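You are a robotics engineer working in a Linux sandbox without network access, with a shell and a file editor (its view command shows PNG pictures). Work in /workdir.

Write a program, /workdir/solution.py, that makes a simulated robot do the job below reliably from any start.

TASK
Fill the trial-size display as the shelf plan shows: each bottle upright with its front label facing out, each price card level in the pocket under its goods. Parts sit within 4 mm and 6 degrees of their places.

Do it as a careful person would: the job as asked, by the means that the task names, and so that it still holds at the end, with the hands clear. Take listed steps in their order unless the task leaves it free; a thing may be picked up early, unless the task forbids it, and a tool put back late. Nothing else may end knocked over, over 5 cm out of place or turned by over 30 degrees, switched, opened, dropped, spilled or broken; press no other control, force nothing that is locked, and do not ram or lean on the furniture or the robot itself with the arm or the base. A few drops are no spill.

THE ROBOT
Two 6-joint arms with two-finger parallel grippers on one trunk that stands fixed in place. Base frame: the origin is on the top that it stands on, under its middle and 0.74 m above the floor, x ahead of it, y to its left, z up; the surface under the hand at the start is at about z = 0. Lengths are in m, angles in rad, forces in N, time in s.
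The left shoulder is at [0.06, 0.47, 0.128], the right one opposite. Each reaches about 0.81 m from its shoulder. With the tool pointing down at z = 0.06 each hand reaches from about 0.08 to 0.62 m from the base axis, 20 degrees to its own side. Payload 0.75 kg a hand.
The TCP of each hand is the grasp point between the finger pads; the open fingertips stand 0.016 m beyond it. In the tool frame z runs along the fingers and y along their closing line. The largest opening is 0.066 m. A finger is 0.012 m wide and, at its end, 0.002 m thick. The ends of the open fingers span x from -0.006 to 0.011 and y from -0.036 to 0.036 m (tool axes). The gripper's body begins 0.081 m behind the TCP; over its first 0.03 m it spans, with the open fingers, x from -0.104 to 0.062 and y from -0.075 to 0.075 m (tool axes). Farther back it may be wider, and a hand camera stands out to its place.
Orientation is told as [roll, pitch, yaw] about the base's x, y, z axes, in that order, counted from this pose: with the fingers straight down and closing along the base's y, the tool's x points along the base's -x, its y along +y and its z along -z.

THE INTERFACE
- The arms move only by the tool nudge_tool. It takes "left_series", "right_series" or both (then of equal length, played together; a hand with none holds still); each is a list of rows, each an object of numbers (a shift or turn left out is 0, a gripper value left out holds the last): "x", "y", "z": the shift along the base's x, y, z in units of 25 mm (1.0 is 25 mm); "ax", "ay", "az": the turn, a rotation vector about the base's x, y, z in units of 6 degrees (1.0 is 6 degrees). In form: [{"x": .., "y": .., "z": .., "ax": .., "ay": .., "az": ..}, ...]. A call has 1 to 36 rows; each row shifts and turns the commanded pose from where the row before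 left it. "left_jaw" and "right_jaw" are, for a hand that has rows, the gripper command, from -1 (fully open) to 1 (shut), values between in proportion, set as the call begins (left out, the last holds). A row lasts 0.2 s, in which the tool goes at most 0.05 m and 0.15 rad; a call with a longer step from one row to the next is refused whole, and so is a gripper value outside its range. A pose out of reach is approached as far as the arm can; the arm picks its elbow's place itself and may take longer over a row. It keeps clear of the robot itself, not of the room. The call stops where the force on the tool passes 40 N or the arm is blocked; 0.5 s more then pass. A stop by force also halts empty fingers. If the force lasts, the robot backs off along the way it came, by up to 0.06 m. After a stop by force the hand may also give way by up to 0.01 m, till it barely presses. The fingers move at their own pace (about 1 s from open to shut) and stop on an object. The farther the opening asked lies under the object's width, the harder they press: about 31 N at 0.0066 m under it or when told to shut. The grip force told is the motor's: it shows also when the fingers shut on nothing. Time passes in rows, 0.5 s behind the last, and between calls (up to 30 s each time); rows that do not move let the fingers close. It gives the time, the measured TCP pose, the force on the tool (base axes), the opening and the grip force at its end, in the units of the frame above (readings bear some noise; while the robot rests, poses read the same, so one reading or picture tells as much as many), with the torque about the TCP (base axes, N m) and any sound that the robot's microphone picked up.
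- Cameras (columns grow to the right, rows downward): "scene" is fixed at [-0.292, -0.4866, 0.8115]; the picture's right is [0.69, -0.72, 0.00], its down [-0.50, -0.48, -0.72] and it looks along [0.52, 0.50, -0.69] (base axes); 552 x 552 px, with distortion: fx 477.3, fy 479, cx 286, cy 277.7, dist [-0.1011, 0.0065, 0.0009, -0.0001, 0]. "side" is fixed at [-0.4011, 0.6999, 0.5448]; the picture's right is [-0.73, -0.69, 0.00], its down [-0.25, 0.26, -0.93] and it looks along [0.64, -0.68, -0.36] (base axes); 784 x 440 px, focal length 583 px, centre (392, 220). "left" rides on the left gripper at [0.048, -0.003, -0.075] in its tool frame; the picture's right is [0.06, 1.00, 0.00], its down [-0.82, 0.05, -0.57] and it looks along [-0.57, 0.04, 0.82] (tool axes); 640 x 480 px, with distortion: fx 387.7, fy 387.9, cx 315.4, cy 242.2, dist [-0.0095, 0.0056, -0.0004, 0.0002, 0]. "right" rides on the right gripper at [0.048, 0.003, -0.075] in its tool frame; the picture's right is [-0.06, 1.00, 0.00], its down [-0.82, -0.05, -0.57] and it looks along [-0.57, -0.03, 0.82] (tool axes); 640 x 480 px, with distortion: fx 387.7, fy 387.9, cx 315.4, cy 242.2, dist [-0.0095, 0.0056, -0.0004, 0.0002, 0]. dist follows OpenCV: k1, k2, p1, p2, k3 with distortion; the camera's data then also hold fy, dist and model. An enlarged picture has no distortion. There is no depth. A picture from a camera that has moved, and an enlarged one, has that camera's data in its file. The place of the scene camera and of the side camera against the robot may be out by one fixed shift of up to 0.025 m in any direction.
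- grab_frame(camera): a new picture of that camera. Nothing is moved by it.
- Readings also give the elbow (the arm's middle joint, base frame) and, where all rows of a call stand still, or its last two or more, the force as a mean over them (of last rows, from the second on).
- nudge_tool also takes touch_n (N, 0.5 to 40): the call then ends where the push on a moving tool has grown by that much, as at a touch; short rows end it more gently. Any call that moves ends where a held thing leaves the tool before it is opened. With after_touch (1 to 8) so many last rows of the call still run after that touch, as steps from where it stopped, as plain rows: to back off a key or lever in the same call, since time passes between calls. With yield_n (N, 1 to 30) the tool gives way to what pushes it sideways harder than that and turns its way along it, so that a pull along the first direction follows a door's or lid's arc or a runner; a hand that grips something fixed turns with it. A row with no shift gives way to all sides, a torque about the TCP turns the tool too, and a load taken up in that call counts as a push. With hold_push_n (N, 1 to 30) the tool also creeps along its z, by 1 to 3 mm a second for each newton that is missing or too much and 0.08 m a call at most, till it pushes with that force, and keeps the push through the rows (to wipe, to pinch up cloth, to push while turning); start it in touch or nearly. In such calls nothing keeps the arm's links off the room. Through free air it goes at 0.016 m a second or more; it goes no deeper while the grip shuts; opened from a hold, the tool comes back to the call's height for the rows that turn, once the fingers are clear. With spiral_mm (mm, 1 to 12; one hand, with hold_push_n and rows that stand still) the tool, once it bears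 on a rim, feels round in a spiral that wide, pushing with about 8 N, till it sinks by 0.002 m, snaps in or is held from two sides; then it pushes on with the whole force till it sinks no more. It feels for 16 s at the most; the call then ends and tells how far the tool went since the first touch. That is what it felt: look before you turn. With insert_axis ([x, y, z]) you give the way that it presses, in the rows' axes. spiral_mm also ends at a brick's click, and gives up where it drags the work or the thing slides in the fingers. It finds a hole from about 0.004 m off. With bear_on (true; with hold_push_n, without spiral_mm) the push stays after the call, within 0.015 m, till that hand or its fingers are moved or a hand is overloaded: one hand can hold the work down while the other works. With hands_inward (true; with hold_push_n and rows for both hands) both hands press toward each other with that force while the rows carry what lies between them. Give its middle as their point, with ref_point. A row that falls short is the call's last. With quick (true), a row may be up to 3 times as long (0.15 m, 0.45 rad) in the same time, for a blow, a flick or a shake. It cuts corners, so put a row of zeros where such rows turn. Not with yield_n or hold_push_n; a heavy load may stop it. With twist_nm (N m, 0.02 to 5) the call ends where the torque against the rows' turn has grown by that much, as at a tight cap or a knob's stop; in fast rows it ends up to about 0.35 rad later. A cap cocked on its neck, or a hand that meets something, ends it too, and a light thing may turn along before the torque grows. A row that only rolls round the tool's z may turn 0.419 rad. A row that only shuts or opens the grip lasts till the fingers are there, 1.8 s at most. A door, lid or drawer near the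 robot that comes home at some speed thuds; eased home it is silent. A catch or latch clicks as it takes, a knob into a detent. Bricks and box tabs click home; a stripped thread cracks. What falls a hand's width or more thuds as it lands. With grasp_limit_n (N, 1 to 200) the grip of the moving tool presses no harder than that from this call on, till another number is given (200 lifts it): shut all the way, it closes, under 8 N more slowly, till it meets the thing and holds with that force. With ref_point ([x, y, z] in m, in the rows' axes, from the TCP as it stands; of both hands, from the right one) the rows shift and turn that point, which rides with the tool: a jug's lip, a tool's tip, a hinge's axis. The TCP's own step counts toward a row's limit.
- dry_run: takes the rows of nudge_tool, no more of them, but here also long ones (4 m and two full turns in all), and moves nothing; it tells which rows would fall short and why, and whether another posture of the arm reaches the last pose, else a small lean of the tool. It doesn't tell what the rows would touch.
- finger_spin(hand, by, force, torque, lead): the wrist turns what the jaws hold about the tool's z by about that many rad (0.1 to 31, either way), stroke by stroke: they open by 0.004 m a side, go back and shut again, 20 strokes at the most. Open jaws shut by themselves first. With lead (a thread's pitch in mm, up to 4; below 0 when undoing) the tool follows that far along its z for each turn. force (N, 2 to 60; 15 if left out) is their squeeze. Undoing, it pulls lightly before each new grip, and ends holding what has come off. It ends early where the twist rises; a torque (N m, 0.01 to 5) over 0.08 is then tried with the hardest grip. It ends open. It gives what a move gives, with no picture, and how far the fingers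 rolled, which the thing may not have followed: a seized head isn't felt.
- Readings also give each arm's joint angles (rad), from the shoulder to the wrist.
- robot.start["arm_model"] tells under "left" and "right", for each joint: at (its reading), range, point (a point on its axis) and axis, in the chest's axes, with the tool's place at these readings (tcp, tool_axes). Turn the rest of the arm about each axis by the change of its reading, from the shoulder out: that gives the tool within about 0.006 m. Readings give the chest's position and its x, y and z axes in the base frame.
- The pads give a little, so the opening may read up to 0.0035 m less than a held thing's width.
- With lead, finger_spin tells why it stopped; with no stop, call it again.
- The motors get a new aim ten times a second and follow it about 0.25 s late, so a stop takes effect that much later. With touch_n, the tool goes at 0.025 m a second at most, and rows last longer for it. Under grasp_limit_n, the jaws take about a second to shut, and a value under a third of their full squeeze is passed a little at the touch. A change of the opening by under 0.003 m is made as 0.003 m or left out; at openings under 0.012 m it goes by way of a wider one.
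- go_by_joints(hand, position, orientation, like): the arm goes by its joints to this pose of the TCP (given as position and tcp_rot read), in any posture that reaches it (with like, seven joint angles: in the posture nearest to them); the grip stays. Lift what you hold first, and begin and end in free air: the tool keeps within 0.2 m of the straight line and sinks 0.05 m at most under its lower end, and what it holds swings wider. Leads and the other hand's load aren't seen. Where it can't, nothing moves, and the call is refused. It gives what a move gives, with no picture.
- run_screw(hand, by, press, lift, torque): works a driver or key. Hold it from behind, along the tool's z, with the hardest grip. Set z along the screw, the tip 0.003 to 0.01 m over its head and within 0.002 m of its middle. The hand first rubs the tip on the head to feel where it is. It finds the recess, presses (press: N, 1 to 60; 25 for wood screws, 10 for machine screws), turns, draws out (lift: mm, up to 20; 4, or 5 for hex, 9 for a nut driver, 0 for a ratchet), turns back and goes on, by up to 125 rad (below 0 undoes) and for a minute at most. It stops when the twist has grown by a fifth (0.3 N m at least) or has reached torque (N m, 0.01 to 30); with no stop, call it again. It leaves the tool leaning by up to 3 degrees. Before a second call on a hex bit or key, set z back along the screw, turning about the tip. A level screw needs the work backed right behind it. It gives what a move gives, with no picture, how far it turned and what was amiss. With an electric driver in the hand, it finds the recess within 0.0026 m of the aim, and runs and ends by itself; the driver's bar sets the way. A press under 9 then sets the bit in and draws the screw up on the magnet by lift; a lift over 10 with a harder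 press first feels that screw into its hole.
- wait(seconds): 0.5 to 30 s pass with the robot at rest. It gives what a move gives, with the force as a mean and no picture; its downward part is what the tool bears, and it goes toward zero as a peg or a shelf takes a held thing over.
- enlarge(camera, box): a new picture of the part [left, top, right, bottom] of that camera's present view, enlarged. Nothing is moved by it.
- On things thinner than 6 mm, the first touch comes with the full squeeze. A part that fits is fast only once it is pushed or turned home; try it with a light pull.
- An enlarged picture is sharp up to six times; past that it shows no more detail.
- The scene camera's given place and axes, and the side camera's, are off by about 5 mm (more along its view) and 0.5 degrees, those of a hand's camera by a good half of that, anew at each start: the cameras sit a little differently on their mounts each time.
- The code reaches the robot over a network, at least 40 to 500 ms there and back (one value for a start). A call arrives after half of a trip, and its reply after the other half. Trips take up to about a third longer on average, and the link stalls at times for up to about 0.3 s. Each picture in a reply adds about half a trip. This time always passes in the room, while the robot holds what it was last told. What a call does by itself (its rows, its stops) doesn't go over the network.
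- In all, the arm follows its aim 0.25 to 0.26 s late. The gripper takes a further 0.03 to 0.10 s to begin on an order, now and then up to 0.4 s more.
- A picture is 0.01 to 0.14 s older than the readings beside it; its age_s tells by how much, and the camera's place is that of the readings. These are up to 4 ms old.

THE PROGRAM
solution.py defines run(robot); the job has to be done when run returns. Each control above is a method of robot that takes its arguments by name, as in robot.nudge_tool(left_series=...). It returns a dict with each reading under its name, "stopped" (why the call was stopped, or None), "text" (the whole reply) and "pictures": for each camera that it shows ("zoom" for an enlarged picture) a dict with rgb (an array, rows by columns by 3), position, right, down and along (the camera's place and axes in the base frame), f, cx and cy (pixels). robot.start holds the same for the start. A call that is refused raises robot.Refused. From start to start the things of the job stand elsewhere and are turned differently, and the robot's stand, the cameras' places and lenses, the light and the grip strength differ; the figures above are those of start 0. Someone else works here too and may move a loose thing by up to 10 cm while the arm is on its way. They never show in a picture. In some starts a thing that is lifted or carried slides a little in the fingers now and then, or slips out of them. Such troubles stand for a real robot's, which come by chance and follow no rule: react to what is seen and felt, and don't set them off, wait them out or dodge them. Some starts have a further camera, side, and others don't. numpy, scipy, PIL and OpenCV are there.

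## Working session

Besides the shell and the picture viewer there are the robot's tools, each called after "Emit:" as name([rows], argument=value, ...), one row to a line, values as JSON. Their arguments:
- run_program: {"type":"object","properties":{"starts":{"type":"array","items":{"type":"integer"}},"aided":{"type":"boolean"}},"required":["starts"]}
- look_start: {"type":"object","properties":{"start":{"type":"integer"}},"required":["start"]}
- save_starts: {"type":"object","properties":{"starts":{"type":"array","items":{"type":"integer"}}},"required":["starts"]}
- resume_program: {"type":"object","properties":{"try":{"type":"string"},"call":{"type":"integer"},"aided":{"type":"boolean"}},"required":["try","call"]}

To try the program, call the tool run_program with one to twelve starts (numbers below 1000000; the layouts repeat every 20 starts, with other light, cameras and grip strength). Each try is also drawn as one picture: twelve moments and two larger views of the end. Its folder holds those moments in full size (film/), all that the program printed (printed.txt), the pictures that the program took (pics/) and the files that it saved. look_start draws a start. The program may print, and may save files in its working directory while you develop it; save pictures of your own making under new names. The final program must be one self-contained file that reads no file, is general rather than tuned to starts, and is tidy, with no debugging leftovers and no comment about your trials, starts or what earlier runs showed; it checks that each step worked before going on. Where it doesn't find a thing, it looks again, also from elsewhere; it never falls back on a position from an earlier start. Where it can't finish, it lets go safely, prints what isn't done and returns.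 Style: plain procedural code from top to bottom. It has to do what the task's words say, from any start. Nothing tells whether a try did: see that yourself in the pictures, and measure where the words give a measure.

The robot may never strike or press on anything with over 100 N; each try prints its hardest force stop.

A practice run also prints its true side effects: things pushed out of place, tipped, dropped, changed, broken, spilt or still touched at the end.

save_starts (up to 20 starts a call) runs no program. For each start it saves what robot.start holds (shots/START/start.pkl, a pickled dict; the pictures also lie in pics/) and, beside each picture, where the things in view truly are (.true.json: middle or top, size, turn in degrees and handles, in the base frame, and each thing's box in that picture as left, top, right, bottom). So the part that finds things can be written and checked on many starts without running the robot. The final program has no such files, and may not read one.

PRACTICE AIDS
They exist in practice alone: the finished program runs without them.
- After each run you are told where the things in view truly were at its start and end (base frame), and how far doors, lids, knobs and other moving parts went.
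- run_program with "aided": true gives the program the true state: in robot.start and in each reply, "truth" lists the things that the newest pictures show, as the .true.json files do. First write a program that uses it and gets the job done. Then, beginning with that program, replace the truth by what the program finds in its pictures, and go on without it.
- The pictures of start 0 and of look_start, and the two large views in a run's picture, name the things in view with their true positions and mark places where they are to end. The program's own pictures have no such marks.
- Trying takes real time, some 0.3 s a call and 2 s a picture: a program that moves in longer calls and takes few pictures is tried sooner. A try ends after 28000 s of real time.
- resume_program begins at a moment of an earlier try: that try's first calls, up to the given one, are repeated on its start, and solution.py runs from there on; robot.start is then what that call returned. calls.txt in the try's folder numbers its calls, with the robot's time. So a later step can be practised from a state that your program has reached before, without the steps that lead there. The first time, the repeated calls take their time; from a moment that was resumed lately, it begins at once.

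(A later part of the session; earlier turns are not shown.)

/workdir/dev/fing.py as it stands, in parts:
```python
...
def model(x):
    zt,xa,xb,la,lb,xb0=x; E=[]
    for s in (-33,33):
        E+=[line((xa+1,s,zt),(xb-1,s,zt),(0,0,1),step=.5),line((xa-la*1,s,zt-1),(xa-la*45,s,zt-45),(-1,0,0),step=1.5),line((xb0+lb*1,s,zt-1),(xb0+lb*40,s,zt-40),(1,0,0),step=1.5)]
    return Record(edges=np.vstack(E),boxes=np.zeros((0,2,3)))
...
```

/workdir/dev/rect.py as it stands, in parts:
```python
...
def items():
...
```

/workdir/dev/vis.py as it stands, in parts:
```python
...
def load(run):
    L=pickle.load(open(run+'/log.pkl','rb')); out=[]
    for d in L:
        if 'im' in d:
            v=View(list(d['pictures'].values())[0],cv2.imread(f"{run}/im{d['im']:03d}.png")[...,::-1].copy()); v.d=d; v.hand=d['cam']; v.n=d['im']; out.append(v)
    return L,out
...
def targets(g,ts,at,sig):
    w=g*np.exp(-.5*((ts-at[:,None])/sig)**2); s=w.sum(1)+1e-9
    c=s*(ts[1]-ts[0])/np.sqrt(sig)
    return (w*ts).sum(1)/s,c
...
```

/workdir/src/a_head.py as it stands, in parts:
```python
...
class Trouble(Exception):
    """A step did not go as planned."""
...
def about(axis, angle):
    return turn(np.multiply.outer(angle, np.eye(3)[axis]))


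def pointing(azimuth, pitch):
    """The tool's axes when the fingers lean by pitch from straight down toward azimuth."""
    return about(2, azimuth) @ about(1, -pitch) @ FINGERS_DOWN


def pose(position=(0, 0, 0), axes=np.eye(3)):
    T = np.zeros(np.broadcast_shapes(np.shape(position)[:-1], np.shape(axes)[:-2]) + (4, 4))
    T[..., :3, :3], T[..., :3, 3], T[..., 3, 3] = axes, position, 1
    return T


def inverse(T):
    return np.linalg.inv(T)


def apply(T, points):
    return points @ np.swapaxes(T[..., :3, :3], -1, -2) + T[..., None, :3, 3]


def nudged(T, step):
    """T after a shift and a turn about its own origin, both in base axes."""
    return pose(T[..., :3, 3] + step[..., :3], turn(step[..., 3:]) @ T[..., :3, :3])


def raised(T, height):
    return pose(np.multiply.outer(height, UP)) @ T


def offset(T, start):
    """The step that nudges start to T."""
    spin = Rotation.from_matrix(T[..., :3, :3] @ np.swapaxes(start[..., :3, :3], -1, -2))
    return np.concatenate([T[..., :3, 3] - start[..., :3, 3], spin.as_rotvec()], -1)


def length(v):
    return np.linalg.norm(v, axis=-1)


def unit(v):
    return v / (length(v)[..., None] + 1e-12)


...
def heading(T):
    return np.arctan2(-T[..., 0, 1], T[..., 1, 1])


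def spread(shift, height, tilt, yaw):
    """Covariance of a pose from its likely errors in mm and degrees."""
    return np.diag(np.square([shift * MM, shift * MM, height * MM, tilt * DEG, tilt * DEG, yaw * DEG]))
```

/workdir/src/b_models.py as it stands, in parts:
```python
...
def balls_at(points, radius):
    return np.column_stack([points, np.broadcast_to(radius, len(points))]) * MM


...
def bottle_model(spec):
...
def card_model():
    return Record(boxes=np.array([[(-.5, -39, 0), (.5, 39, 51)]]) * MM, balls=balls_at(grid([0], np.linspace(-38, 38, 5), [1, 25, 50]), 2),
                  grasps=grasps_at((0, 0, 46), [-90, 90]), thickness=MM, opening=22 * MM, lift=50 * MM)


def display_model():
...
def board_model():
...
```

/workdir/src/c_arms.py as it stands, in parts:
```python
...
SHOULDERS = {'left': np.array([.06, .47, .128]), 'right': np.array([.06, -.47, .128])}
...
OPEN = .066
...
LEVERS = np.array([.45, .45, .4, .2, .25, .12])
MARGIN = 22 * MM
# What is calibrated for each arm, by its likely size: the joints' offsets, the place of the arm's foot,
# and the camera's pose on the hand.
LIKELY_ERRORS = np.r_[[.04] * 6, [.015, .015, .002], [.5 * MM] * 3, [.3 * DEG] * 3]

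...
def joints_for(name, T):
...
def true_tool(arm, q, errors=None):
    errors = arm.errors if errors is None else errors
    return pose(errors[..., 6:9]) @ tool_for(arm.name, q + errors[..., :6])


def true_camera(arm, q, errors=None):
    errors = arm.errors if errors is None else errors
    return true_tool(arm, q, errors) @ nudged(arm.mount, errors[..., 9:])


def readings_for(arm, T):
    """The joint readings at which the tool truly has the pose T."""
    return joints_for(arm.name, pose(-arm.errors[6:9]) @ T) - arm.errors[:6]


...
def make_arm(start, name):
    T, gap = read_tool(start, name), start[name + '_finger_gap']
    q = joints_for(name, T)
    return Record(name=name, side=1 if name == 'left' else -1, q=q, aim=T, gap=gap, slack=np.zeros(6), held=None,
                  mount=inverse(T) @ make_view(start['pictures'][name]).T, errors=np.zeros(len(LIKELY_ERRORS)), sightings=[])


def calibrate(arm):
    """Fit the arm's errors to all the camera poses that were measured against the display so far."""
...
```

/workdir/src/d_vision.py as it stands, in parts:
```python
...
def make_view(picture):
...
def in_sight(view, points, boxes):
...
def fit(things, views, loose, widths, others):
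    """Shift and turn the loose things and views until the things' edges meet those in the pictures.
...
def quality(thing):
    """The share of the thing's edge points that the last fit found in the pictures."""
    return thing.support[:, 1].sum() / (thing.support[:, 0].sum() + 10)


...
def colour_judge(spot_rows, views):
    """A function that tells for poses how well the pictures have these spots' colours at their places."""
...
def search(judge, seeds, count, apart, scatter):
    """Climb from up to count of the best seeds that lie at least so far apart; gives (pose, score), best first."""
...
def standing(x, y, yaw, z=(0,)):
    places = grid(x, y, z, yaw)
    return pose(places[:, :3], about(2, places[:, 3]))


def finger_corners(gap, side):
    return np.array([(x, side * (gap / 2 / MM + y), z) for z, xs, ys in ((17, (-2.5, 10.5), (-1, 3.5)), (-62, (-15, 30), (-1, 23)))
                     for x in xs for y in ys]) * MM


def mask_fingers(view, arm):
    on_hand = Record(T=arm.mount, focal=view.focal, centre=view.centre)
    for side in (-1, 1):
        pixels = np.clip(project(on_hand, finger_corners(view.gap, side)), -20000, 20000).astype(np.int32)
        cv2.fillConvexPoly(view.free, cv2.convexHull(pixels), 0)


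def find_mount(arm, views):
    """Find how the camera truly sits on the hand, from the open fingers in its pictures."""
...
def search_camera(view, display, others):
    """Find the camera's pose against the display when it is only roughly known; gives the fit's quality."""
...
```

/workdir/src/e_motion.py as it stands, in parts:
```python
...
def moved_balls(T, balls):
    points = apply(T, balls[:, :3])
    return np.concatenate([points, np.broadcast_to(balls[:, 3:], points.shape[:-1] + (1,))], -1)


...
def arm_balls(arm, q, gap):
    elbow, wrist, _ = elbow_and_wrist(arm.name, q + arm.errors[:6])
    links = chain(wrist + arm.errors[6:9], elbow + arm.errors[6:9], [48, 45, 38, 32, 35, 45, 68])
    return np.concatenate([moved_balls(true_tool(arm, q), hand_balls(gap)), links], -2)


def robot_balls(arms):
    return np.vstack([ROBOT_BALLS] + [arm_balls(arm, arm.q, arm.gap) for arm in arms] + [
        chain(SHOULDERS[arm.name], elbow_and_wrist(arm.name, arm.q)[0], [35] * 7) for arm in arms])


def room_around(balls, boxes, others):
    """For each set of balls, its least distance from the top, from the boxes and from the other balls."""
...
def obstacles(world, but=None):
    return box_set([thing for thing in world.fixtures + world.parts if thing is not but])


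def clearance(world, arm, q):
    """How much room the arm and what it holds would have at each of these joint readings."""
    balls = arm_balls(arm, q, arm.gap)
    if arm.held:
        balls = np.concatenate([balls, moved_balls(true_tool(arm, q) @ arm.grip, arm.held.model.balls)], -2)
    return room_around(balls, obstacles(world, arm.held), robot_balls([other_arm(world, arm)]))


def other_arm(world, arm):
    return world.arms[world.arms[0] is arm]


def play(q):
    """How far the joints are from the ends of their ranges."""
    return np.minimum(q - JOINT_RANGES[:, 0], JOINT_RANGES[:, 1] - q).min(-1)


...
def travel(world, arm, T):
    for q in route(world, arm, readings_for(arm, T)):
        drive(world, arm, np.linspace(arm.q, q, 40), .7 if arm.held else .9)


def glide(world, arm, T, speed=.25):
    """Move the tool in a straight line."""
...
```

```bash
cd /workdir && python3 - <<'E'
import pickle,numpy as np
n=0
for run in ('004_start1','007_start6','006_start2'):
    L=pickle.load(open(f'runs/{run}/log.pkl','rb'))
    for a,d in zip(L,L[1:]):
        if d.get('box') is not None and n<4 and (n<2 or run!='004_start1'):
            n+=1; print(d['cam'],d['box'],d['pictures'],'\n   ',a.get('pictures'))
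print(L[0].keys())
E
ls runs/006_start2 | wc -l; sed -n 1,200p runs/006_start2/solution.py | tail -22
```

```text
scene [142, 202, 303, 364] {'zoom': {'position': array([-0.2669,  0.4925,  0.8836]), 'right': array([-0.7637, -0.6456,  0.    ]), 'down': array([-0.4636,  0.5484, -0.696 ]), 'along': array([ 0.4493, -0.5315, -0.7181]), 'f': 1746.0, 'cx': 493.3, 'cy': 258.0, 'age_s': 0.055}} 
    {'scene': {'position': array([-0.2669,  0.4925,  0.8836]), 'right': array([-0.7637, -0.6456,  0.    ]), 'down': array([-0.4636,  0.5484, -0.696 ]), 'along': array([ 0.4493, -0.5315, -0.7181]), 'f': 516.1, 'cx': 286.0, 'cy': 277.7, 'fy': 517.9, 'dist': array([-1.011e-01,  6.500e-03,  9.000e-04, -1.000e-04,  0.000e+00]), 'model': 'radial', 'age_s': 0.042}}
scene [313, 218, 405, 310] {'zoom': {'position': array([-0.2669,  0.4925,  0.8836]), 'right': array([-0.7637, -0.6456,  0.    ]), 'down': array([-0.4636,  0.5484, -0.696 ]), 'along': array([ 0.4493, -0.5315, -0.7181]), 'f': 3067.4, 'cx': -160.5, 'cy': 358.0, 'age_s': 0.038}} 
    {'zoom': {'position': array([-0.2669,  0.4925,  0.8836]), 'right': array([-0.7637, -0.6456,  0.    ]), 'down': array([-0.4636,  0.5484, -0.696 ]), 'along': array([ 0.4493, -0.5315, -0.7181]), 'f': 1746.0, 'cx': 493.3, 'cy': 258.0, 'age_s': 0.055}}
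scene [44, 305, 144, 405] {'zoom': {'position': array([-0.2669,  0.4925,  0.8836]), 'right': array([-0.7637, -0.6456,  0.    ]), 'down': array([-0.4636,  0.5484, -0.696 ]), 'along': array([ 0.4493, -0.5315, -0.7181]), 'f': 2683.9, 'cx': 1296.0, 'cy': -134.6, 'age_s': 0.055}} 
    {'zoom': {'position': array([-0.2669,  0.4925,  0.8836]), 'right': array([-0.7637, -0.6456,  0.    ]), 'down': array([-0.4636,  0.5484, -0.696 ]), 'along': array([ 0.4493, -0.5315, -0.7181]), 'f': 3067.4, 'cx': -160.5, 'cy': 358.0, 'age_s': 0.038}}
scene [125, 365, 234, 474] {'zoom': {'position': array([-0.2669,  0.4925,  0.8836]), 'right': array([-0.7637, -0.6456,  0.    ]), 'down': array([-0.4636,  0.5484, -0.696 ]), 'along': array([ 0.4493, -0.5315, -0.7181]), 'f': 2520.0, 'cx': 806.2, 'cy': -426.5, 'age_s': 0.025}} 
    {'zoom': {'position': array([-0.2669,  0.4925,  0.8836]), 'right': array([-0.7637, -0.6456,  0.    ]), 'down': array([-0.4636,  0.5484, -0.696 ]), 'along': array([ 0.4493, -0.5315, -0.7181]), 'f': 2683.9, 'cx': 1296.0, 'cy': -134.6, 'age_s': 0.055}}
dict_keys(['stopped', 'time', 'left_position', 'left_tcp_rot', 'left_contact_force', 'left_ft_torque', 'left_finger_gap', 'left_gripper_force', 'left_joint angles', 'left_elbow', 'right_position', 'right_tcp_rot', 'right_contact_force', 'right_ft_torque', 'right_finger_gap', 'right_gripper_force', 'right_joint angles', 'right_elbow', 'chest position', 'chest axes', 'truth', 'pictures'])
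53
    cv2.imwrite(f'im{W.n:03d}.png',p['rgb'][...,::-1]); keep(r,im=W.n,cam=c,box=box,tag=tag,reading={a:b for a,b in W.r.items() if a not in('text','pictures','truth')})
    return p
def done(): pickle.dump(LOG,open('log.pkl','wb'))
def settle(h,p,R,n=4):
    p=np.array(p); go(h,p,R)
    for i in range(n):
        a,b=rpose(W.r,h); c,C=W.cmd[h]
        W.r=W.robot.nudge_tool(**{h+'_series':[{k:float(x) for k,x in rows(c,C,c+p-a,R@b.T@C)[0].items()},{}]}); W.cmd[h]=(c+p-a,R@b.T@C); keep(W.r,hand=h,cmd=W.cmd[h])
        a,b=rpose(W.r,h); print('   ',np.round((a-p)*1e3,1),np.round(np.degrees(lg(b@R.T)),1))
def run(robot):
    init(robot); D=np.radians; rs=np.random.RandomState(int(W.r['left_position'][2]*1e4))
    y0=np.mean([t['centre'][1] for t in robot.start['truth'] if 'card' in t['name']])
    for h,s in (('left',1),('right',-1)): go(h,[.2,s*.40,.30],tool(0,0))
    for h,s in (('left',1),('right',-1)):
        go(h,[.25,s*.2,.28],tool(0,0))
        for (x,y,z,az,pi,spin) in [(.25,.2,.26,-25,0,0),(.25,.12,.22,0,0,0),(.28,.05,.22,0,0,0),(.27,.1,.2,0,20,0),(.33,.1,.22,-60,10,60),(.33,.15,.22,-60,0,0),(.33,.18,.25,-80,10,0),(.33,.1,.22,-60,25,90),(.34,.03,.22,-60,25,150),(.34,.03,.22,-75,30,165),(.36,.1,.24,-60,10,120),(.3,.06,.14,-90,20,180),(.3,.06,.14,-80,0,80),(.3,.08,.14,-90,0,0),(.26,.08,.22,0,0,0)]:
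            p=np.array([x,s*max(y+s*y0*.5,.02),z]); R=tool(s*D(az),D(pi),spin=s*D(spin))
            go(h,p,R); snap(h)
        for k in range(8):
            p=p+rs.randn(3)*.004; settle(h,p,R,3); snap(h)
        go(h,[.25,s*.2,.28],tool(0,0)); go(h,[.2,s*.40,.30],tool(0,0))
    done()
```

```bash
cd /workdir && cat > src/f_looking.py <<'E'


# ---------------------------------------------------------------- looking

def make_camera(picture, arm):
    view = make_view(picture)
    bend = picture['dist'][0] if picture.get('dist') is not None else 0
    return Record(T=view.T, focal=view.focal, centre=view.centre, free=view.free, bend=bend, arm=arm,
                  told_mount=arm and arm.mount, covariance=spread(2, 2, .4, .4) if arm else spread(25, 25, 1, 1))


def blank_view(world, name, T=None):
    """What this camera would have in view from T, or from where it is."""
    camera = world.cameras[name]
    arm = camera.arm
    if T is None:
        T = true_camera(arm, arm.q) if arm else camera.T
    view = Record(name=name, T=T, focal=camera.focal, centre=camera.centre, free=camera.free.copy(), covariance=camera.covariance,
                  balls=robot_balls([each for each in world.arms if each is not arm]))
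    if arm:
        mask_fingers(view, arm)
    return view


def take(world, name, middle=None, radius=0):
    """A new picture from this camera, enlarged to the ball round middle if that is given."""
    camera, blank = world.cameras[name], blank_view(world, name)
    size, arm, share = np.array(camera.free.shape[::-1]), camera.arm, 1
    if middle is not None:
        local = (middle - blank.T[:3, 3]) @ blank.T[:3, :3]
        flat = local[:2] / max(local[2], .01)
        share = max(2 * radius * camera.focal[0] / max(local[2], .01) / size.min(), 1 / 6)
    if share < .8:
        centre = flat * max(1 + camera.bend * flat @ flat, .8) * camera.focal + camera.centre
        corner = np.clip(centre - share * size / 2, 0, size - share * size)
        reply = world.robot.enlarge(camera=name, box=[int(edge) for edge in np.r_[corner, corner + share * size]])
    else:
        reply = world.robot.grab_frame(camera=name)
    view = make_view(reply['pictures']['zoom' if share < .8 else name])
    if arm:
        view.q = arm.q = joints_for(name, view.T @ inverse(camera.told_mount))
        mask_fingers(view, arm)
    view.name, view.balls, view.covariance = name, blank.balls, camera.covariance
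    view.T = true_camera(arm, arm.q) if arm else camera.T
    return view


def vantage(world, arm, targets):
    """A tool pose from which this arm's camera has a good view of these points (rows of point and normal)."""
    points, normals, count = targets[:, :3], targets[:, 3:6], 1500
    eyes = rng.uniform((0, -.15, .17), (.55, .6, .45), (count, 3)) * [1, arm.side, 1]
    rays = points.mean(0) - eyes
    axes = pointing(np.arctan2(rays[:, 1], rays[:, 0]) + rng.normal(0, .08, count),
                    np.arccos(-unit(rays)[:, 2]) - rng.uniform(18, 45, count) * DEG)
    q = readings_for(arm, pose(eyes - axes @ arm.mount[:3, 3], axes))
    q = q[(play(q) > .08) & (length(rays) > .17)]
    q = q[clearance(world, arm, q) > MARGIN + 12 * MM]
    if not len(q):
        raise Trouble('the %s arm has nowhere to look from' % arm.name)
    cameras = true_camera(arm, q)
    rays = cameras[:, None, :3, 3] - points
    worth = np.clip((unit(rays) * normals).sum(-1), 0, .8) / np.sqrt(length(rays) + .1)
    view, boxes, best = blank_view(world, arm.name), obstacles(world), (-1, 0)
    for k in np.argsort(-worth.sum(1))[:120]:
        view.T = cameras[k]
        lifted = points + 7 * MM * unit(rays[k])
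        best = max(best, (worth[k] @ in_sight(view, lifted, boxes) / (1 + .1 * length((q[k] - arm.q) * LEVERS)), k))
    return true_tool(arm, q[best[1]])


def parking(arm):
    return pose((.14, arm.side * .5, .33), pointing(-1.1 * arm.side, .15))


def park(world, arm):
    if length(offset(true_tool(arm, arm.q), parking(arm))[:3]) > .04:
        travel(world, arm, parking(arm))


def learn(world, view):
    """Take a camera pose that was measured against the display into the calibration."""
    camera = world.cameras[view.name]
    if camera.arm:
        camera.arm.sightings.append((view.q, view.T, view.covariance))
        calibrate(camera.arm)
    else:
        camera.T, camera.covariance = view.T, view.covariance + spread(.5, .5, .05, .05)


def survey(world):
    """Look the top over from above with every camera, find the display, and calibrate on it."""
    views = []
    for arm in world.arms:
        now = true_tool(arm, arm.q)
        glide(world, arm, raised(now, max(.3 - now[2, 3], 0)), .7)
        travel(world, arm, parking(arm))
    for arm in world.arms:
        own = []
        for x, y, z, azimuth, pitch in LOOKOUTS:
            travel(world, arm, pose((x, arm.side * y, z), pointing(arm.side * azimuth, pitch)))
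            own.append(take(world, arm.name))
        find_mount(arm, own)
        for view in own:
            view.T = true_camera(arm, view.q)
        views += own
    views += [take(world, name) for name, camera in world.cameras.items() if not camera.arm]
    display = world.display
    seeds = standing(np.arange(.15, .6, .02), np.arange(-.4, .4, .02), np.arange(-30, 31, 6) * DEG)
    display.T = search(colour_judge(display.model.spots, views), seeds, 3, .06, spread(12, 0, 0, 3))[0][0]
    told = [view.T for view in views]
    scores = np.array([search_camera(view, display, []) for view in views])
    if (scores > .42).sum() < 3:
        raise Trouble('the display is not to be found')
    guesses = np.array([offset(T @ inverse(view.T) @ display.T, display.T) for T, view in zip(told, views)])[scores > .42]
    rough, display.T = display.T, nudged(display.T, np.median(guesses, 0) * [1, 1, 0, 0, 0, 1])
    for view, T, score in zip(views, told, scores):
        view.T = display.T @ inverse(rough) @ view.T
        view.sure = score > .42 and length((T @ inverse(view.T) @ display.T - display.T)[:2, 3]) < .07
        if view.sure:
            learn(world, view)
    return views
E
cat > src/h_job.py <<'E'


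# ---------------------------------------------------------------- choosing moves

HOVER = 45 * MM


def grasp_costs(world, arm, part, T):
    """How awkward each of the part's grasps is for this arm with the part at T; inf where it cannot be taken."""
    grasps = part.model.grasps
    tools = T @ grasps
    q = readings_for(arm, tools)
    spare = np.minimum(play(q), play(readings_for(arm, raised(tools, HOVER + 10 * MM))))
    possible = (spare > 0) & (abs(tools[:, 2, 1]) < .15) & (tools[:, 2, 2] < -.45)
    costs = np.full(len(grasps), np.inf)
    if possible.any():
        balls = arm_balls(arm, q[possible], part.model.opening)
        balls[:, 10:, 3] += 6 * MM
        balls[:, :4, 3] -= 4 * MM
        room = room_around(balls, obstacles(world, part), ROBOT_BALLS)
        pitch = np.arctan2(-tools[possible, 2, 0], -tools[possible, 2, 2])
        costs[possible] = np.where(room > 3 * MM, .008 / room, np.inf) + .12 / (spare[possible] + .06) + ((pitch - .05) / .45) ** 2
    return costs


def best_carry(world, part, starts, target):
    """The best way to carry the part to target, given each arm's costs of grasping it where it starts."""
    carries = []
    for arm, start in zip(world.arms, starts):
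        costs = start + grasp_costs(world, arm, part, target) if np.isfinite(start).any() else start
        carries.append(Record(cost=costs.min(), arm=arm, part=part, grasp=part.model.grasps[costs.argmin()], target=target))
    return min(carries, key=lambda carry: carry.cost)


def free_spots(world, part):
    """Poses, in random order, in which the bottle could stand on the top with room round it."""
    spots = standing(np.arange(.09, .56, .015), np.arange(*world.span, .015), [0])
    spots = spots[room_around(moved_balls(spots, balls_at([(0, 0, 66)], 0)), obstacles(world, part), ROBOT_BALLS) > 65 * MM]
    spots = spots[np.argsort(rng.random(len(spots)) * (.02 + abs(spots[:, 1, 3])) ** 2)]
    return spots @ pose(axes=about(2, rng.integers(24, size=len(spots)) * 15 * DEG))


def plan(world, part, target, away_from=None):
    """The next carry that brings the part to target: straight there, or to a spot where it is taken anew.

    With away_from, the part is only put aside, clear of these points.
    """
    starts = [grasp_costs(world, arm, part, part.T) for arm in world.arms]
    best = best_carry(world, part, starts, target) if away_from is None else Record(cost=np.inf)
    if best.cost > EASY and not is_card(part) and np.isfinite(starts).any():
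        spots = free_spots(world, part)
        if away_from is not None:
            spots = spots[length(spots[:, None, :3, 3] - away_from).min(1) > .17]
        for spot in np.vstack([spots[:90], spots[90::len(spots) // 30 + 1]]):
            carry = best_carry(world, part, starts, spot)
            if carry.cost < best.cost:
                onward = best_carry(world, part, [grasp_costs(world, arm, part, spot) for arm in world.arms], target).cost
                carry.cost += 2 + min(onward, 40 + 50 * abs(spot[1, 3]))
                best = min(best, carry, key=lambda each: each.cost)
    return best if np.isfinite(best.cost) else None


EASY = 5


def is_card(part):
    return part.sort == 'card'


def miss(part, place):
    """How far the part is from the place, in shares of what is allowed."""
    middle = part.model.boxes[:, :, 2].max() / 2
    step = offset(part.T @ pose(middle * UP), place.T @ pose(middle * UP))
    return max(length(step[:3]) / (4 * MM), length(step[3:]) / (6 * DEG))


def suited(world, place):
    """The parts that could go to this place, the nearest first."""
    taken = [other.part for other in world.places if other is not place]
    parts = [part for part in world.parts if (part.sort, part.kind) == (place.sort, place.kind) and not any(part is one for one in taken)]
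    return sorted(parts, key=lambda part: length(part.T[:3, 3] - place.T[:3, 3]))


def choose(world, places):
    """The next carry and the place that it serves: cards go in first, then the back row, then the front row."""
    cards = [place for place in places if place.sort == 'card' and suited(world, place)]
    for place in cards:
        carry = plan(world, suited(world, place)[0], place.T)
        if carry and (carry.cost < 2 * EASY or place.tries):
            return carry, place
    if cards:
        points = np.array([thing.T[:3, 3] for place in cards for thing in (place, suited(world, place)[0])])
        loose = [part for part in world.parts if not is_card(part) and not any(place.part is part for place in world.places)]
        for part in sorted(loose, key=lambda part: length(part.T[:3, 3] - points).min()):
            if length(part.T[:3, 3] - points).min() < .16:
                lane = [place for place in world.places if (place.sort, place.kind) == (part.sort, part.kind)]
                if lane[0].part is None:
                    carry = plan(world, part, lane[0].T)
                else:
                    carry = plan(world, part, lane[1].T, points)
                if carry:
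                    return carry, lane[0] if lane[0].part is None else cards[0]
        return None, cards[0]
    place = min(places, key=lambda place: (place.row, place.part is None, place.tries))
    carries = [plan(world, part, place.T) for part in ([place.part] if place.part else suited(world, place))]
    return min(filter(None, carries), key=lambda carry: carry.cost, default=None), place


# ---------------------------------------------------------------- carrying

def check_grip(arm):
    thickness = arm.held.model.thickness
    if not thickness - 5 * MM < arm.gap < thickness + 5 * MM:
        raise Trouble('the %s is not in the fingers as it should be' % arm.held.name)


def pick(world, arm, part, grasp):
    expected = part.T
    park(world, other_arm(world, arm))
    set_fingers(world, arm, OPEN)
    travel(world, arm, raised(part.T @ grasp, HOVER))
    settle(world, arm, raised(part.T @ grasp, HOVER), 3 * MM)
    tool = measure(world, part, arm) @ grasp
    step = offset(part.T, expected)
    if length(step[:3]) > 15 * MM or length(step[3:]) > 15 * DEG:
        raise Trouble('the %s is not where it was' % part.name)
    set_fingers(world, arm, part.model.opening)
    settle(world, arm, raised(tool, 25 * MM), 2 * MM)
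    settle(world, arm, raised(tool, 3 * MM), 2 * MM)
    settle(world, arm, tool)
    set_fingers(world, arm, 0)
    arm.held, arm.grip = part, inverse(true_tool(arm, arm.q)) @ tool @ inverse(grasp)
    check_grip(arm)
    glide(world, arm, raised(tool, part.model.lift))
    check_grip(arm)


def put(world, arm, target):
    part = arm.held
    travel(world, arm, raised(target, part.model.lift) @ inverse(arm.grip))
    for height in (part.model.lift, part.model.lift - 15 * MM):
        check_grip(arm)
        settle(world, arm, raised(target, height) @ inverse(arm.grip))
        seen = measure(world, part, arm)
        arm.grip = inverse(true_tool(arm, arm.q)) @ seen
    for height in (height, height - 8 * MM, 3 * MM):
        settle(world, arm, raised(target, height) @ inverse(arm.grip))
    glide(world, arm, raised(target, -1 * MM) @ inverse(arm.grip), .1)
    part.T = target
    let_go(world, arm)
    measure(world, part, arm)


def let_go(world, arm):
    part, arm.held = arm.held, None
    set_fingers(world, arm, part.model.opening)
    glide(world, arm, raised(true_tool(arm, arm.q), HOVER))
    set_fingers(world, arm, OPEN)


def fill(world):
    while True:
        places = [place for place in world.places if place.tries < 6 and not (place.part and miss(place.part, place) < .6)]
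        if not places:
            break
        carry, place = choose(world, places)
        place.tries += 1
        if carry:
            try:
                pick(world, carry.arm, carry.part, carry.grasp)
                put(world, carry.arm, carry.target)
            except Trouble as trouble:
                print(trouble)
                if carry.arm.held:
                    let_go(world, carry.arm)
        for place in world.places:
            place.part = None
            place.part = next((part for part in suited(world, place) if miss(part, place) < 5), None)


def run(robot):
    start = robot.start
    world = Record(robot=robot, arms=[make_arm(start, name) for name in SHOULDERS], parts=[], places=[],
                   display=Record(model=display_model(), T=pose()),
                   fixtures=[Record(T=pose(), model=Record(boxes=np.array([[(.1, -1, 0), (1, 1, .2)]])))])
    arms = {arm.name: arm for arm in world.arms}
    world.cameras = {name: make_camera(picture, arms.get(name)) for name, picture in start['pictures'].items()}
    views = survey(world)
    find_things(world, views)
    fill(world)
    for arm in world.arms:
        park(world, arm)
E
python3 - <<'E'
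p='/workdir/src/c_arms.py'; s=open(p).read()
s=s.replace("MARGIN = 22 * MM\n","""MARGIN = 22 * MM
# Where the left hand looks the top over from (x, y, z, azimuth, pitch); the right hand does the mirror image.
LOOKOUTS = [(.14, .2, .34, -.3, -.15), (.38, .5, .32, -1.75, .15), (.14, .5, .33, -1.1, .15)]
""")
open(p,'w').write(s)
p='/workdir/src/d_vision.py'; s=open(p).read()
s=s.replace("finger_corners(view.gap, side)","finger_corners(arm.gap, side)")
open(p,'w').write(s)
E
cat > dev/dbg.py <<'E'


# ======== development hooks
import pickle, sys, time, traceback
LOG = []
DBG = Record(truth={}, n=0, t0=time.process_time(), time=0, out=open('log.txt', 'w'))
np.set_printoptions(linewidth=200, suppress=True, precision=1)
U6 = np.array([1e3] * 3 + [57.3] * 3)
def note(*a): print('%.0f' % DBG.time, *a, file=DBG.out, flush=True)
class Spy:
    def __init__(s, robot): s.robot, s.start = robot, robot.start; s.keep(robot.start)
    def keep(s, r):
        DBG.last = r; DBG.time = r.get('time', DBG.time); DBG.calls = getattr(DBG, 'calls', -1) + 1
        if r.get('pictures'): DBG.now = r.get('truth') or []
        for k in r:
            if 'sound' in k or 'heard' in k: note('SOUND', k, r[k])
    def __getattr__(s, name):
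        def call(**k):
            r = getattr(s.robot, name)(**k); s.keep(r); return r
        return call
_take = take
def take(world, name, middle=None, radius=0):
    v = _take(world, name, middle, radius); DBG.n += 1; v.n = DBG.n; v.truth = DBG.now
    cv2.imwrite('im%03d.jpg' % DBG.n, v.rgb[..., ::-1], [1, 96])
    arm = world.cameras[name].arm
    LOG.append(dict(n=DBG.n, name=name, T=v.T, focal=v.focal, centre=v.centre, balls=v.balls, covariance=v.covariance, q=getattr(v, 'q', None), time=DBG.time,
                    free=np.packbits(v.free), truth=DBG.now, tag=getattr(DBG, 'tag', ''), display=world.display.T, call=DBG.calls,
                    arms={a.name: dict(q=a.q, gap=a.gap, errors=a.errors, mount=a.mount, held=a.held and a.held.name) for a in world.arms},
                    parts=[(p.sort, p.kind, p.T) for p in world.parts]))
    return v
_settle = settle
def settle(world, arm, T, *a):
    c = DBG.calls; m0 = offset(true_tool(arm, arm.q), T) * U6; _settle(world, arm, T, *a)
    note('   settle', DBG.calls - c, m0, offset(true_tool(arm, arm.q), T) * U6, DBG.last.get(arm.name + '_contact_force'))
_set_fingers = set_fingers
def set_fingers(world, arm, gap):
    _set_fingers(world, arm, gap); note('   fingers %.1f -> %.1f' % (gap * 1e3, arm.gap * 1e3), DBG.last[arm.name + '_gripper_force'])
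_choose = choose
def choose(world, places):
    t = time.process_time(); c, p = _choose(world, places)
    if c:
        G = c.target @ c.grasp
        note('CARRY call', DBG.calls, c.part.name, c.arm.name, 'cost %.1f' % c.cost, c.part.T[:3, 3] * 1e3, '->', c.target[:3, 3] * 1e3, 'az %.0f pitch %.0f' % (heading(G) / DEG, np.arctan2(-G[2, 0], -G[2, 2]) / DEG), 'cpu %.1f' % (time.process_time() - t))
    else: note('NO CARRY', p.sort, p.kind, p.row)
    return c, p
_run = run
def run(robot):
    try: _run(Spy(robot))
    except Exception: traceback.print_exc(file=sys.stdout)
    pickle.dump(LOG, open('log.pkl', 'wb')); print('cpu %.0f' % (time.process_time() - DBG.t0), 'pics', DBG.n, 'calls', DBG.calls, 'time', DBG.time)
E
cat > dev/aid.py <<'E'


# ======== truth in place of perception
def t_pose(world, t):
    c = np.array(t['centre'], float); R = about(2, (t['yaw'] + 90) * DEG)
    if 'toilet cleaner bottle' in t['name']: pass
    return DBG.F @ pose(c - [0, 0, t['size'][2] / 2], R)
def find_things(world, views):
    T = {}
    for v in views:
        for t in v.truth:
            if 'trial' in t['name'] and ('bottle' in t['name'] or 'price card' in t['name']): T[t['name'], round(t['centre'][0], 2), round(t['centre'][1], 2)] = t
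    y0 = [t['centre'][1] - .138 for t in T.values() if 'disinfectant price' in t['name']][0]
    DBG.F = world.display.T @ pose((-.3534, -y0, 0)); note('frame', offset(DBG.F, pose()) * U6, [v.sure for v in views])
    models = {k: bottle_model(s) for k, s in BOTTLES.items()}; card = card_model(); D = world.display.T
    for t in T.values():
        kind = [k for k in BOTTLES if k in t['name']][0]; sort = 'card' if 'card' in t['name'] else 'bottle'
        world.parts.append(Record(name=t['name'], kind=kind, sort=sort, model=card if sort == 'card' else models[kind], T=t_pose(world, t)))
    ys = [p.T[1, 3] for p in world.parts]; world.span = (min(ys), max(ys))
    world.fixtures = [world.display, Record(model=board_model(), T=D @ pose((.085, 0, 0))),
                      Record(T=D, model=Record(boxes=np.array([[(-165, -190, 0), (-138, 190, 30)], [(320, -900, 0), (600, 900, 900)], [(-500, -900, 0), (500, -405, 100)], [(-76, -180, 0), (-68, 180, 41)]]) * MM))]
    for kind, y in zip(BOTTLES, (135, 45, -45, -135)):
        for sort, row, x, z in (('card', 0, -72.6, 11.3), ('bottle', 1, 43.9, 71.2), ('bottle', 2, -24.1, 41)):
            world.places.append(Record(sort=sort, kind=kind, row=row, T=D @ pose(np.array([x, y, z]) * MM), part=None, tries=0))
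def measure(world, part, arm):
    DBG.tag = part.name + (' held' if arm.held else ' free'); mid = apply(part.T, np.array([[0, 0, .03 if is_card(part) else .07]]))[0]
    views = [take(world, arm.name)]
    near = length(part.T[:2, 3] - world.display.T[:2, 3]) < .17 and part.T[2, 3] > .009
    if near and (not arm.held or DBG.tag == getattr(DBG, 'prev', '')):
        other = other_arm(world, arm)
        if arm.held:
            tg = np.array([[0, y, z, -1, 0, 0] for y in (-.03, 0, .03) for z in (.01, .04)]) if is_card(part) else part.model.spots[::3]
            tg = np.hstack([apply(part.T, tg[:, :3]), tg[:, 3:6] @ part.T[:3, :3].T])
            travel(world, other, vantage(world, other, tg))
        views += [take(world, n, mid - [0, 0, .02], .13) for n in world.cameras if n != arm.name]
    DBG.prev = DBG.tag
    ts = [t for v in views for t in v.truth if t['name'] == part.name]
    t = min(ts, key=lambda t: length(t_pose(world, t)[:3, 3] - part.T[:3, 3]))
    T = t_pose(world, t); v = views[0]; told = v.T
    fit([world.display], [v], [(v, told, spread(3, 3, .6, .6))], [3, 2, 1.3, .8], world.parts)
    note(' measure', v.n, DBG.tag, offset(T, part.T) * U6, 'tilt', t['tilt'], 'cam', offset(v.T, told) * U6, world.display.support[0])
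    part.T = T
    if world.display.support[0, 1] > 100 and quality(world.display) > .45:
        learn(world, v); return true_camera(arm, arm.q) @ inverse(v.T) @ T
    return T
E
cat > mk.sh <<'E'
#!/bin/sh
cd /workdir; cat src/?_*.py "$@" > solution.py; python3 -m py_compile solution.py && rm -rf __pycache__
E
chmod +x mk.sh; ./mk.sh dev/dbg.py dev/aid.py; wc -l solution.py
```

```text
1232 solution.py
```

Emit:
run_program(starts=[1], aided=true)

```text
start 1: the program ran to its end; ended at 2259 s after 1297 calls; force stops 6, the hardest at 43 N; side effects: none; picture: runs/009_start1/film.png
truly, at the start (base frame, m): trial floor cleaner bottle middle [0.192, -0.292, 0.073], turned -101.0 degrees; trial floor cleaner bottle middle [0.394, 0.211, 0.073], turned 22.0 degrees; trial floor cleaner price card middle [0.202, -0.066, 0.031], turned -90.0 degrees; trial disinfectant bottle middle [0.108, 0.243, 0.066], turned 17.0 degrees; trial disinfectant bottle middle [0.472, -0.315, 0.066], turned -165.0 degrees; trial disinfectant price card middle [0.202, 0.118, 0.031], turned -90.0 degrees; trial toilet cleaner bottle middle [0.36, -0.278, 0.075], turned -111.0 degrees; trial toilet cleaner bottle middle [0.294, 0.242, 0.075], turned -68.0 degrees; trial toilet cleaner price card middle [0.202, -0.158, 0.031], turned -90.0 degrees; trial bathroom cleaner bottle middle [0.298, -0.293, 0.073], turned 87.0 degrees; trial bathroom cleaner bottle middle [0.551, 0.26, 0.073], turned -99.0 degrees; trial bathroom cleaner price card middle [0.202, 0.026, 0.031], turned -90.0 degrees; lavender tester bottle middle [0.3, -0.455, 0.046], turned -78.0 degrees; sandal tester bottle middle [0.22, -0.455, 0.046], turned -82.0 degrees; lime tester bottle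 middle [0.38, -0.455, 0.046], turned -110.0 degrees; orange spray cap middle [0.295, -0.53, 0.013], turned -90.0 degrees
truly, at the end (base frame, m): trial floor cleaner bottle middle [0.329, 0.117, 0.115], turned -89.0 degrees; trial floor cleaner bottle middle [0.398, 0.113, 0.145], turned -91.0 degrees; trial floor cleaner price card middle [0.281, 0.114, 0.051], turned -90.0 degrees; trial disinfectant bottle middle [0.396, 0.025, 0.138], turned -90.0 degrees; trial disinfectant bottle middle [0.46, -0.315, 0.066], turned -165.0 degrees; trial disinfectant price card middle [0.28, 0.026, 0.038], turned -91.0 degrees; trial toilet cleaner bottle middle [0.396, -0.064, 0.147], turned -90.0 degrees; trial toilet cleaner bottle middle [0.33, -0.067, 0.117], turned -90.0 degrees; trial toilet cleaner price card middle [0.28, -0.066, 0.038], turned -90.0 degrees; trial bathroom cleaner bottle middle [0.398, -0.154, 0.145], turned -90.0 degrees; trial bathroom cleaner bottle middle [0.465, 0.275, 0.017], turned -95.0 degrees; trial bathroom cleaner price card middle [0.28, -0.154, 0.038], turned -90.0 degrees; sandal tester bottle middle [0.22, -0.455, 0.046], turned -82.0 degrees; green spray cap middle [0.235, -0.53, 0.013], turned -90.0 degrees; lavender tester bottle middle [0.3, -0.455, 0.046], turned -78.0 degrees; orange spray cap middle [0.295, -0.53, 0.013], turned -90.0 degrees
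the right arm stopped: stopped in row 4 (right hand): the force on the tool passed its limit at 40 N (the readings are from after the stop); the commanded pose is now the measured one
the left arm stopped: stopped in row 5 (left hand): the force on the tool passed its limit at 40 N (the readings are from after the stop); the commanded pose is now the measured one
the left arm stopped: stopped in row 4 (left hand): the force on the tool passed its limit at 40 N (the readings are from after the stop); the commanded pose is now the measured one
the left arm stopped: stopped in row 4 (left hand): the force on the tool passed its limit at 43 N (the readings are from after the stop); the commanded pose is now the measured one
the left arm stopped: stopped in row 5 (left hand): the force on the tool passed its limit at 40 N (the readings are from after the stop); the commanded pose is now the measured one
the left arm stopped: stopped in row 5 (left hand): the force on the tool passed its limit at 42 N (the readings are from after the stop); the commanded pose is now the measured one
the right arm stopped: out of reach
no free way for the right arm
no free way for the left arm
the trial disinfectant bottle is not where it was
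the trial bathroom cleaner bottle is not where it was
no free way for the right arm
no free way for the left arm
the trial disinfectant bottle is not where it was
the trial bathroom cleaner bottle is not where it was
no free way for the right arm
no free way for the left arm
the trial disinfectant bottle is not where it was
the trial bathroom cleaner bottle is not where it was
cpu 41 pics 200 calls 1297 time 2258.5
```

```bash
cd /workdir; sed -n 1,95p runs/009_start1/log.txt | cut -c1-190
```

```text
37 frame [-11.9  -4.6   0.    0.    0.    0.1] [np.True_, np.True_, np.True_, np.True_, np.True_, np.True_, np.True_, np.True_]
37 CARRY call 18 trial floor cleaner price card right cost 4.1 [190.2 -70.3   5.5] -> [268.8 110.8  11.3] az 90 pitch 22 cpu 0.0
43    fingers 66.0 -> 66.0 0.1
50    settle 1 [-12.4  -0.8  -7.9  -0.4   0.5   0.7] [ 2.1  1.1  1.8  0.1 -0.5  0.6] [-3.0, -5.5, -2.4]
50  measure 9 trial floor cleaner price card free [0. 0. 0. 0. 0. 0.] tilt 2 cam [ 4.4  1.5  1.5 -0.1 -0.5 -0.1] [164.  142.5]
53    fingers 22.0 -> 22.5 0.1
56    settle 2 [ 8.5  3.6 25.   0.2 -1.2  0.2] [-0.1 -0.7 -0.2 -0.5 -0.2 -0.1] [-3.8, -6.4, -1.1]
58    settle 1 [-0.1 -0.7 21.8 -0.5 -0.2 -0.1] [1.4 0.3 0.8 0.5 0.3 0. ] [0.5, 1.7, 3.6]
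68    settle 6 [1.4 0.3 3.8 0.5 0.3 0. ] [ 1.   1.1  0.7  0.4 -0.1 -0.2] [4.0, 7.9, -1.1]
69    fingers 0.0 -> 0.0 32.2
80    settle 0 [ 0.2  0.1  0.1  0.1  0.  -0.3] [ 0.2  0.1  0.1  0.1  0.  -0.3] [-7.0, -16.3, -3.0]
80  measure 10 trial floor cleaner price card held [ 2.  -0.1  0.1 -0.1 -0.   0.3] tilt 1 cam [ 0.6  0.4  1.4  0.  -0.1 -0.1] [101.   91.5]
90    settle 6 [ 2.2  0.  15.2 -0.  -0.  -0. ] [ 0.7 -0.4  1.3 -0.  -0.1 -0.3] [0.1, -0.9, -5.6]
102  measure 11 trial floor cleaner price card held [-1.5 -0.8  1.3 -0.4  0.4 -0.6] tilt 1 cam [ 0.8  1.   1.   0.1 -0.2 -0. ] [102.   92.2]
112    settle 6 [ 0.2  0.   8.2 -0.   0.  -1. ] [-1.  -0.6 -9.3 -0.3 -0.3  0. ] [8.4, 18.2, 0.3]
121    settle 6 [-1.  -0.6 -1.3 -0.3 -0.3  0. ] [ 0.3  0.8  2.5  0.4 -0.2  0.1] [-5.4, -11.4, -2.5]
128    fingers 22.0 -> 22.0 0.0
133    fingers 66.0 -> 66.0 0.0
133 CARRY call 72 trial floor cleaner price card left cost 2.8 [270.  111.2  29.9] -> [268.8 110.8  11.3] az 90 pitch 7 cpu 0.0
142    fingers 66.0 -> 66.0 0.0
149    settle 1 [0.7 4.  0.1 0.7 0.6 0.5] [ 0.1 -3.   0.  -0.4 -0.4 -0.1] [0.5, -0.4, 1.6]
149  measure 15 trial floor cleaner price card free [-1.   1.6 -4.4 -1.1  0.2  0.4] tilt 24 cam [ 1.9 -0.9  0.9 -0.1 -0.3  0.1] [85.  79.4]
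152    fingers 22.0 -> 21.7 0.1
156    settle 2 [ 1.  -5.7 24.5  0.7 -0.7 -0.5] [-0.8 -0.9 -0.5 -0.1  0.1  0.1] [-3.5, 4.9, 0.4]
158    settle 1 [-0.8 -0.9 21.5 -0.1  0.1  0.1] [-0.2  0.9  0.9 -0.1 -0.3 -0.1] [0.3, -1.2, 2.9]
165    settle 5 [-0.2  0.9  3.9 -0.1 -0.3 -0.1] [-0.  -0.   0.1 -0.3  0.1  0.2] [1.7, -2.0, -3.4]
167    fingers 0.0 -> 0.0 32.4
181    settle 6 [-4.1 -2.3  1.9 -0.5 -0.   0.1] [ 1.   0.5  0.8  0.2 -0.   0. ] [0.4, 0.0, -4.5]
181  measure 19 trial floor cleaner price card held [ 0.2 -0.6  0.4 -0.2  0.  -0. ] tilt 24 cam [ 2.2 -0.8  0.7 -0.2 -0.3  0.1] [89.  69.4]
186    settle 3 [ 1.2  0.  16.2  0.   0.   0. ] [ 0.6  0.1  0.2  0.1  0.2 -0.1] [0.0, -1.6, 1.1]
193  measure 20 trial floor cleaner price card held [-0.   0.2 -0.3 -0.2 -0.3  0.1] tilt 24 cam [ 2.3 -0.8  0.4 -0.1 -0.3 -0. ] [63.  45.1]
195    settle 1 [ 0.2  1.  -0.8  0.  -0.   0. ] [ 0.3  0.  -0.1 -0.3  0.3  0. ] [-4.1, 6.0, -1.8]
204    settle 6 [ 0.3  0.   7.9 -0.3  0.3  0. ] [-0.6  0.5 -1.3 -0.1  0.1 -0. ] [4.4, -8.6, -0.3]
211    fingers 22.0 -> 22.0 0.1
216    fingers 66.0 -> 65.8 0.1
216 CARRY call 120 trial floor cleaner price card left cost 2.9 [269.1 109.2  24.4] -> [268.8 110.8  11.3] az 90 pitch 7 cpu 0.0
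224    fingers 66.0 -> 65.8 0.1
225    settle 0 [ 0.4  1.2 -1.5  0.1 -0.   0.4] [ 0.4  1.2 -1.5  0.1 -0.   0.4] [5.1, -9.2, 0.3]
225  measure 24 trial floor cleaner price card free [-0.2 -0.4  0.1  1.   0.4  0.2] tilt 22 cam [ 1.9 -1.   0.7 -0.1 -0.3  0.1] [81.  75.4]
228    fingers 22.0 -> 22.0 0.1
234    settle 3 [ 1.3  3.3 18.7 -0.9 -0.8  0.4] [-0.4 -0.8 -0.6  0.  -0.2 -0.2] [1.0, -3.0, 0.9]
237    settle 2 [-0.4 -0.8 21.4  0.  -0.2 -0.2] [-0.   1.2 -1.6 -0.3  0.1  0.4] [0.7, -2.3, 2.3]
246    settle 6 [-0.   1.2  1.4 -0.3  0.1  0.4] [-0.7 -0.7  1.1 -0.3  0.2  0.1] [-2.0, 3.6, -1.7]
248    fingers 0.0 -> 0.0 31.8
262    settle 6 [-2.9 -1.1 -1.1  0.3  0.1 -0.2] [ 1.  -0.5  0.1 -0.2  0.1 -0.1] [-1.7, 4.7, -0.5]
262  measure 28 trial floor cleaner price card held [ 0.3 -0.3  1.1  0.2 -0.1  0.1] tilt 22 cam [ 2.1 -0.9  0.7 -0.1 -0.3  0.1] [91.  68.9]
272    settle 6 [ 1.2 -1.  16.2 -0.   0.  -0. ] [ 0.4  0.  -0.1 -0.1 -0.   0. ] [5.1, -6.8, -0.7]
287  measure 29 trial floor cleaner price card held [ 0.   0.8  0.3  0.4  0.1 -0. ] tilt 22 cam [ 2.3 -0.4  0.4 -0.1 -0.3 -0. ] [63.  42.1]
289    settle 1 [0.2 0.  2.2 0.  0.  0. ] [-0.2  0.6  0.2  0.2 -0.3 -0. ] [1.8, -1.8, -0.1]
294    settle 3 [-0.2  0.6  8.2  0.2 -0.3 -0. ] [ 0.  -0.1 -0.7 -0.1  0.1  0.1] [-2.1, 1.2, 0.4]
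301    fingers 22.0 -> 22.0 0.1
306    fingers 66.0 -> 66.0 0.1
306 CARRY call 175 trial floor cleaner price card left cost 2.9 [268.9 107.9  24. ] -> [268.8 110.8  11.3] az 90 pitch 7 cpu 0.0
319    fingers 66.0 -> 66.0 0.1
322    settle 1 [ 0.8  0.4  3.8 -0.3 -0.5  0.2] [-0.3 -0.1 -1.5  0.2  0.2 -0.1] [-1.8, 3.0, 0.6]
322  measure 33 trial floor cleaner price card free [0.1 0.9 0.5 1.1 0.4 0.1] tilt 22 cam [ 1.9 -1.   0.7 -0.1 -0.3  0.2] [83.  77.4]
325    fingers 22.0 -> 22.0 0.1
327    settle 1 [-1.   0.1 17.7 -0.9 -0.2 -0.3] [-0.1  1.1  0.6 -0.4 -0.3  0. ] [-0.3, -1.3, 3.7]
329    settle 1 [-0.1  1.1 22.6 -0.4 -0.3  0. ] [ 0.2  0.6  0.2  0.   0.1 -0.2] [0.0, -0.8, 3.6]
331    settle 1 [ 0.2  0.6  3.2  0.   0.1 -0.2] [-0.2 -0.7 -0.3  0.   0.1 -0.1] [0.9, 0.7, 3.0]
332    fingers 0.0 -> 0.0 32.4
341    settle 3 [-3.1  0.2 -1.4 -0.2  0.1 -0.2] [ 0.1 -0.6 -0.4 -0.1 -0.2 -0.1] [0.7, -1.0, 2.1]
341  measure 37 trial floor cleaner price card held [-0.1  0.7  0.5  0.1  0.2  0.1] tilt 22 cam [ 1.9 -1.1  0.6 -0.2 -0.2  0.1] [86.  64.9]
351    settle 6 [ 0.2  0.  15.2  0.   0.  -0. ] [-0.  -1.9  1.2 -0.4 -0.3 -0.2] [4.4, -8.6, -1.6]
358  measure 38 trial floor cleaner price card held [0.3 0.5 0.4 0.3 0.3 0.2] tilt 22 cam [ 2.2  0.7  0.4  0.1 -0.2  0. ] [62.  40.3]
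366    settle 5 [ 0.2 -1.   2.2  0.   0.   0. ] [-0.  -0.2 -0.5  0.1  0.2 -0. ] [-0.1, 0.4, 1.2]
376    settle 6 [-0.  -0.2  7.5  0.1  0.2 -0. ] [-0.2  1.3 -1.5  0.1  0.1 -0. ] [0.4, -0.2, -4.1]
382    fingers 22.0 -> 22.0 0.0
387    fingers 66.0 -> 65.8 0.0
387 CARRY call 225 trial floor cleaner price card left cost 2.9 [268.8 107.8  25. ] -> [268.8 110.8  11.3] az 90 pitch 7 cpu 0.0
395    fingers 66.0 -> 65.8 0.1
397    settle 0 [ 0.5  1.8 -0.6  0.2  0.   0.1] [ 0.5  1.8 -0.6  0.2  0.   0.1] [3.4, -6.4, -1.2]
397  measure 42 trial floor cleaner price card free [ 0.2  0.9 -0.5  1.1  0.5  0.3] tilt 22 cam [ 1.9 -1.   0.7 -0.1 -0.3  0.1] [81.  75.9]
400    fingers 22.0 -> 22.2 0.1
402    settle 1 [-0.5  3.  20.8 -0.7 -0.4 -0.1] [ 0.2 -0.9  1.4 -0.4 -0.3  0.3] [-1.2, 2.2, 1.2]
404    settle 1 [ 0.2 -0.9 23.4 -0.4 -0.3  0.3] [-0.5 -0.4  0.1 -0.   0.1 -0.1] [-0.4, 0.5, 2.2]
405    settle 1 [-0.5 -0.4  3.1 -0.   0.1 -0.1] [ 0.5  0.   0.3 -0.3  0.1 -0.3] [-0.6, -0.5, 2.8]
407    fingers 0.0 -> 0.0 30.2
421    settle 6 [-1.   0.9 -2.   0.3 -0.1 -0.1] [ 0.4 -0.2 -1.1 -0.1 -0.2  0.2] [-0.9, 2.9, -1.1]
421  measure 46 trial floor cleaner price card held [ 0.6 -0.7  1.2  0.1  0.2 -0.2] tilt 22 cam [ 2.1 -1.   0.7 -0.2 -0.3  0.1] [88.  67.2]
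431    settle 6 [ 1.2 -1.  15.2  0.  -0.  -0. ] [-0.1 -1.   1.4 -0.1  0.2 -0.4] [2.0, -3.4, -1.6]
438  measure 47 trial floor cleaner price card held [-0.2  1.3 -0.1  0.4  0.   0.4] tilt 22 cam [ 2.2 -0.7  0.5 -0.1 -0.3 -0. ] [63.  45.6]
448    settle 6 [ 0.2 -1.   3.2 -0.  -0.   0. ] [ 0.4  0.1 -0.6 -0.   0.1 -0.1] [4.9, -8.5, -2.0]
458    settle 6 [ 0.4  0.1  7.4 -0.   0.1 -0.1] [-0.7  1.2 -1.4 -0.1  0.  -0.1] [5.6, -8.9, -0.7]
465    fingers 22.0 -> 22.0 0.0
469    fingers 66.0 -> 66.0 0.1
469 CARRY call 275 trial floor cleaner price card left cost 2.9 [269.2 109.1  25.2] -> [268.8 110.8  11.3] az 90 pitch 7 cpu 0.0
477    fingers 66.0 -> 66.0 0.1
479    settle 0 [ 0.7  0.8  2.1 -0.1 -0.2 -0.1] [ 0.7  0.8  2.1 -0.1 -0.2 -0.1] [-3.3, 5.3, -1.8]
479  measure 51 trial floor cleaner price card free [-0.2 -0.3 -0.7  0.9  0.5  0.1] tilt 22 cam [ 2.1 -0.9  0.9 -0.1 -0.3  0.1] [83.  76.9]
482    fingers 22.0 -> 21.7 0.1
484    settle 1 [ 0.7  1.7 22.8 -1.  -0.7 -0.2] [-0.6  0.4 -0.2 -0.4 -0.3  0.2] [0.1, -1.0, 4.2]
491    settle 4 [-0.6  0.4 21.8 -0.4 -0.3  0.2] [-0.5  1.  -1.1  0.3  0.  -0.2] [5.6, -8.2, -2.1]
496    settle 3 [-0.5  1.   1.9  0.3  0.  -0.2] [ 0.2 -0.1 -0.5 -0.   0.2  0. ] [-4.1, 7.1, -0.7]
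497    fingers 0.0 -> 0.0 32.6
```

View /workdir/runs/009_start1/film.png

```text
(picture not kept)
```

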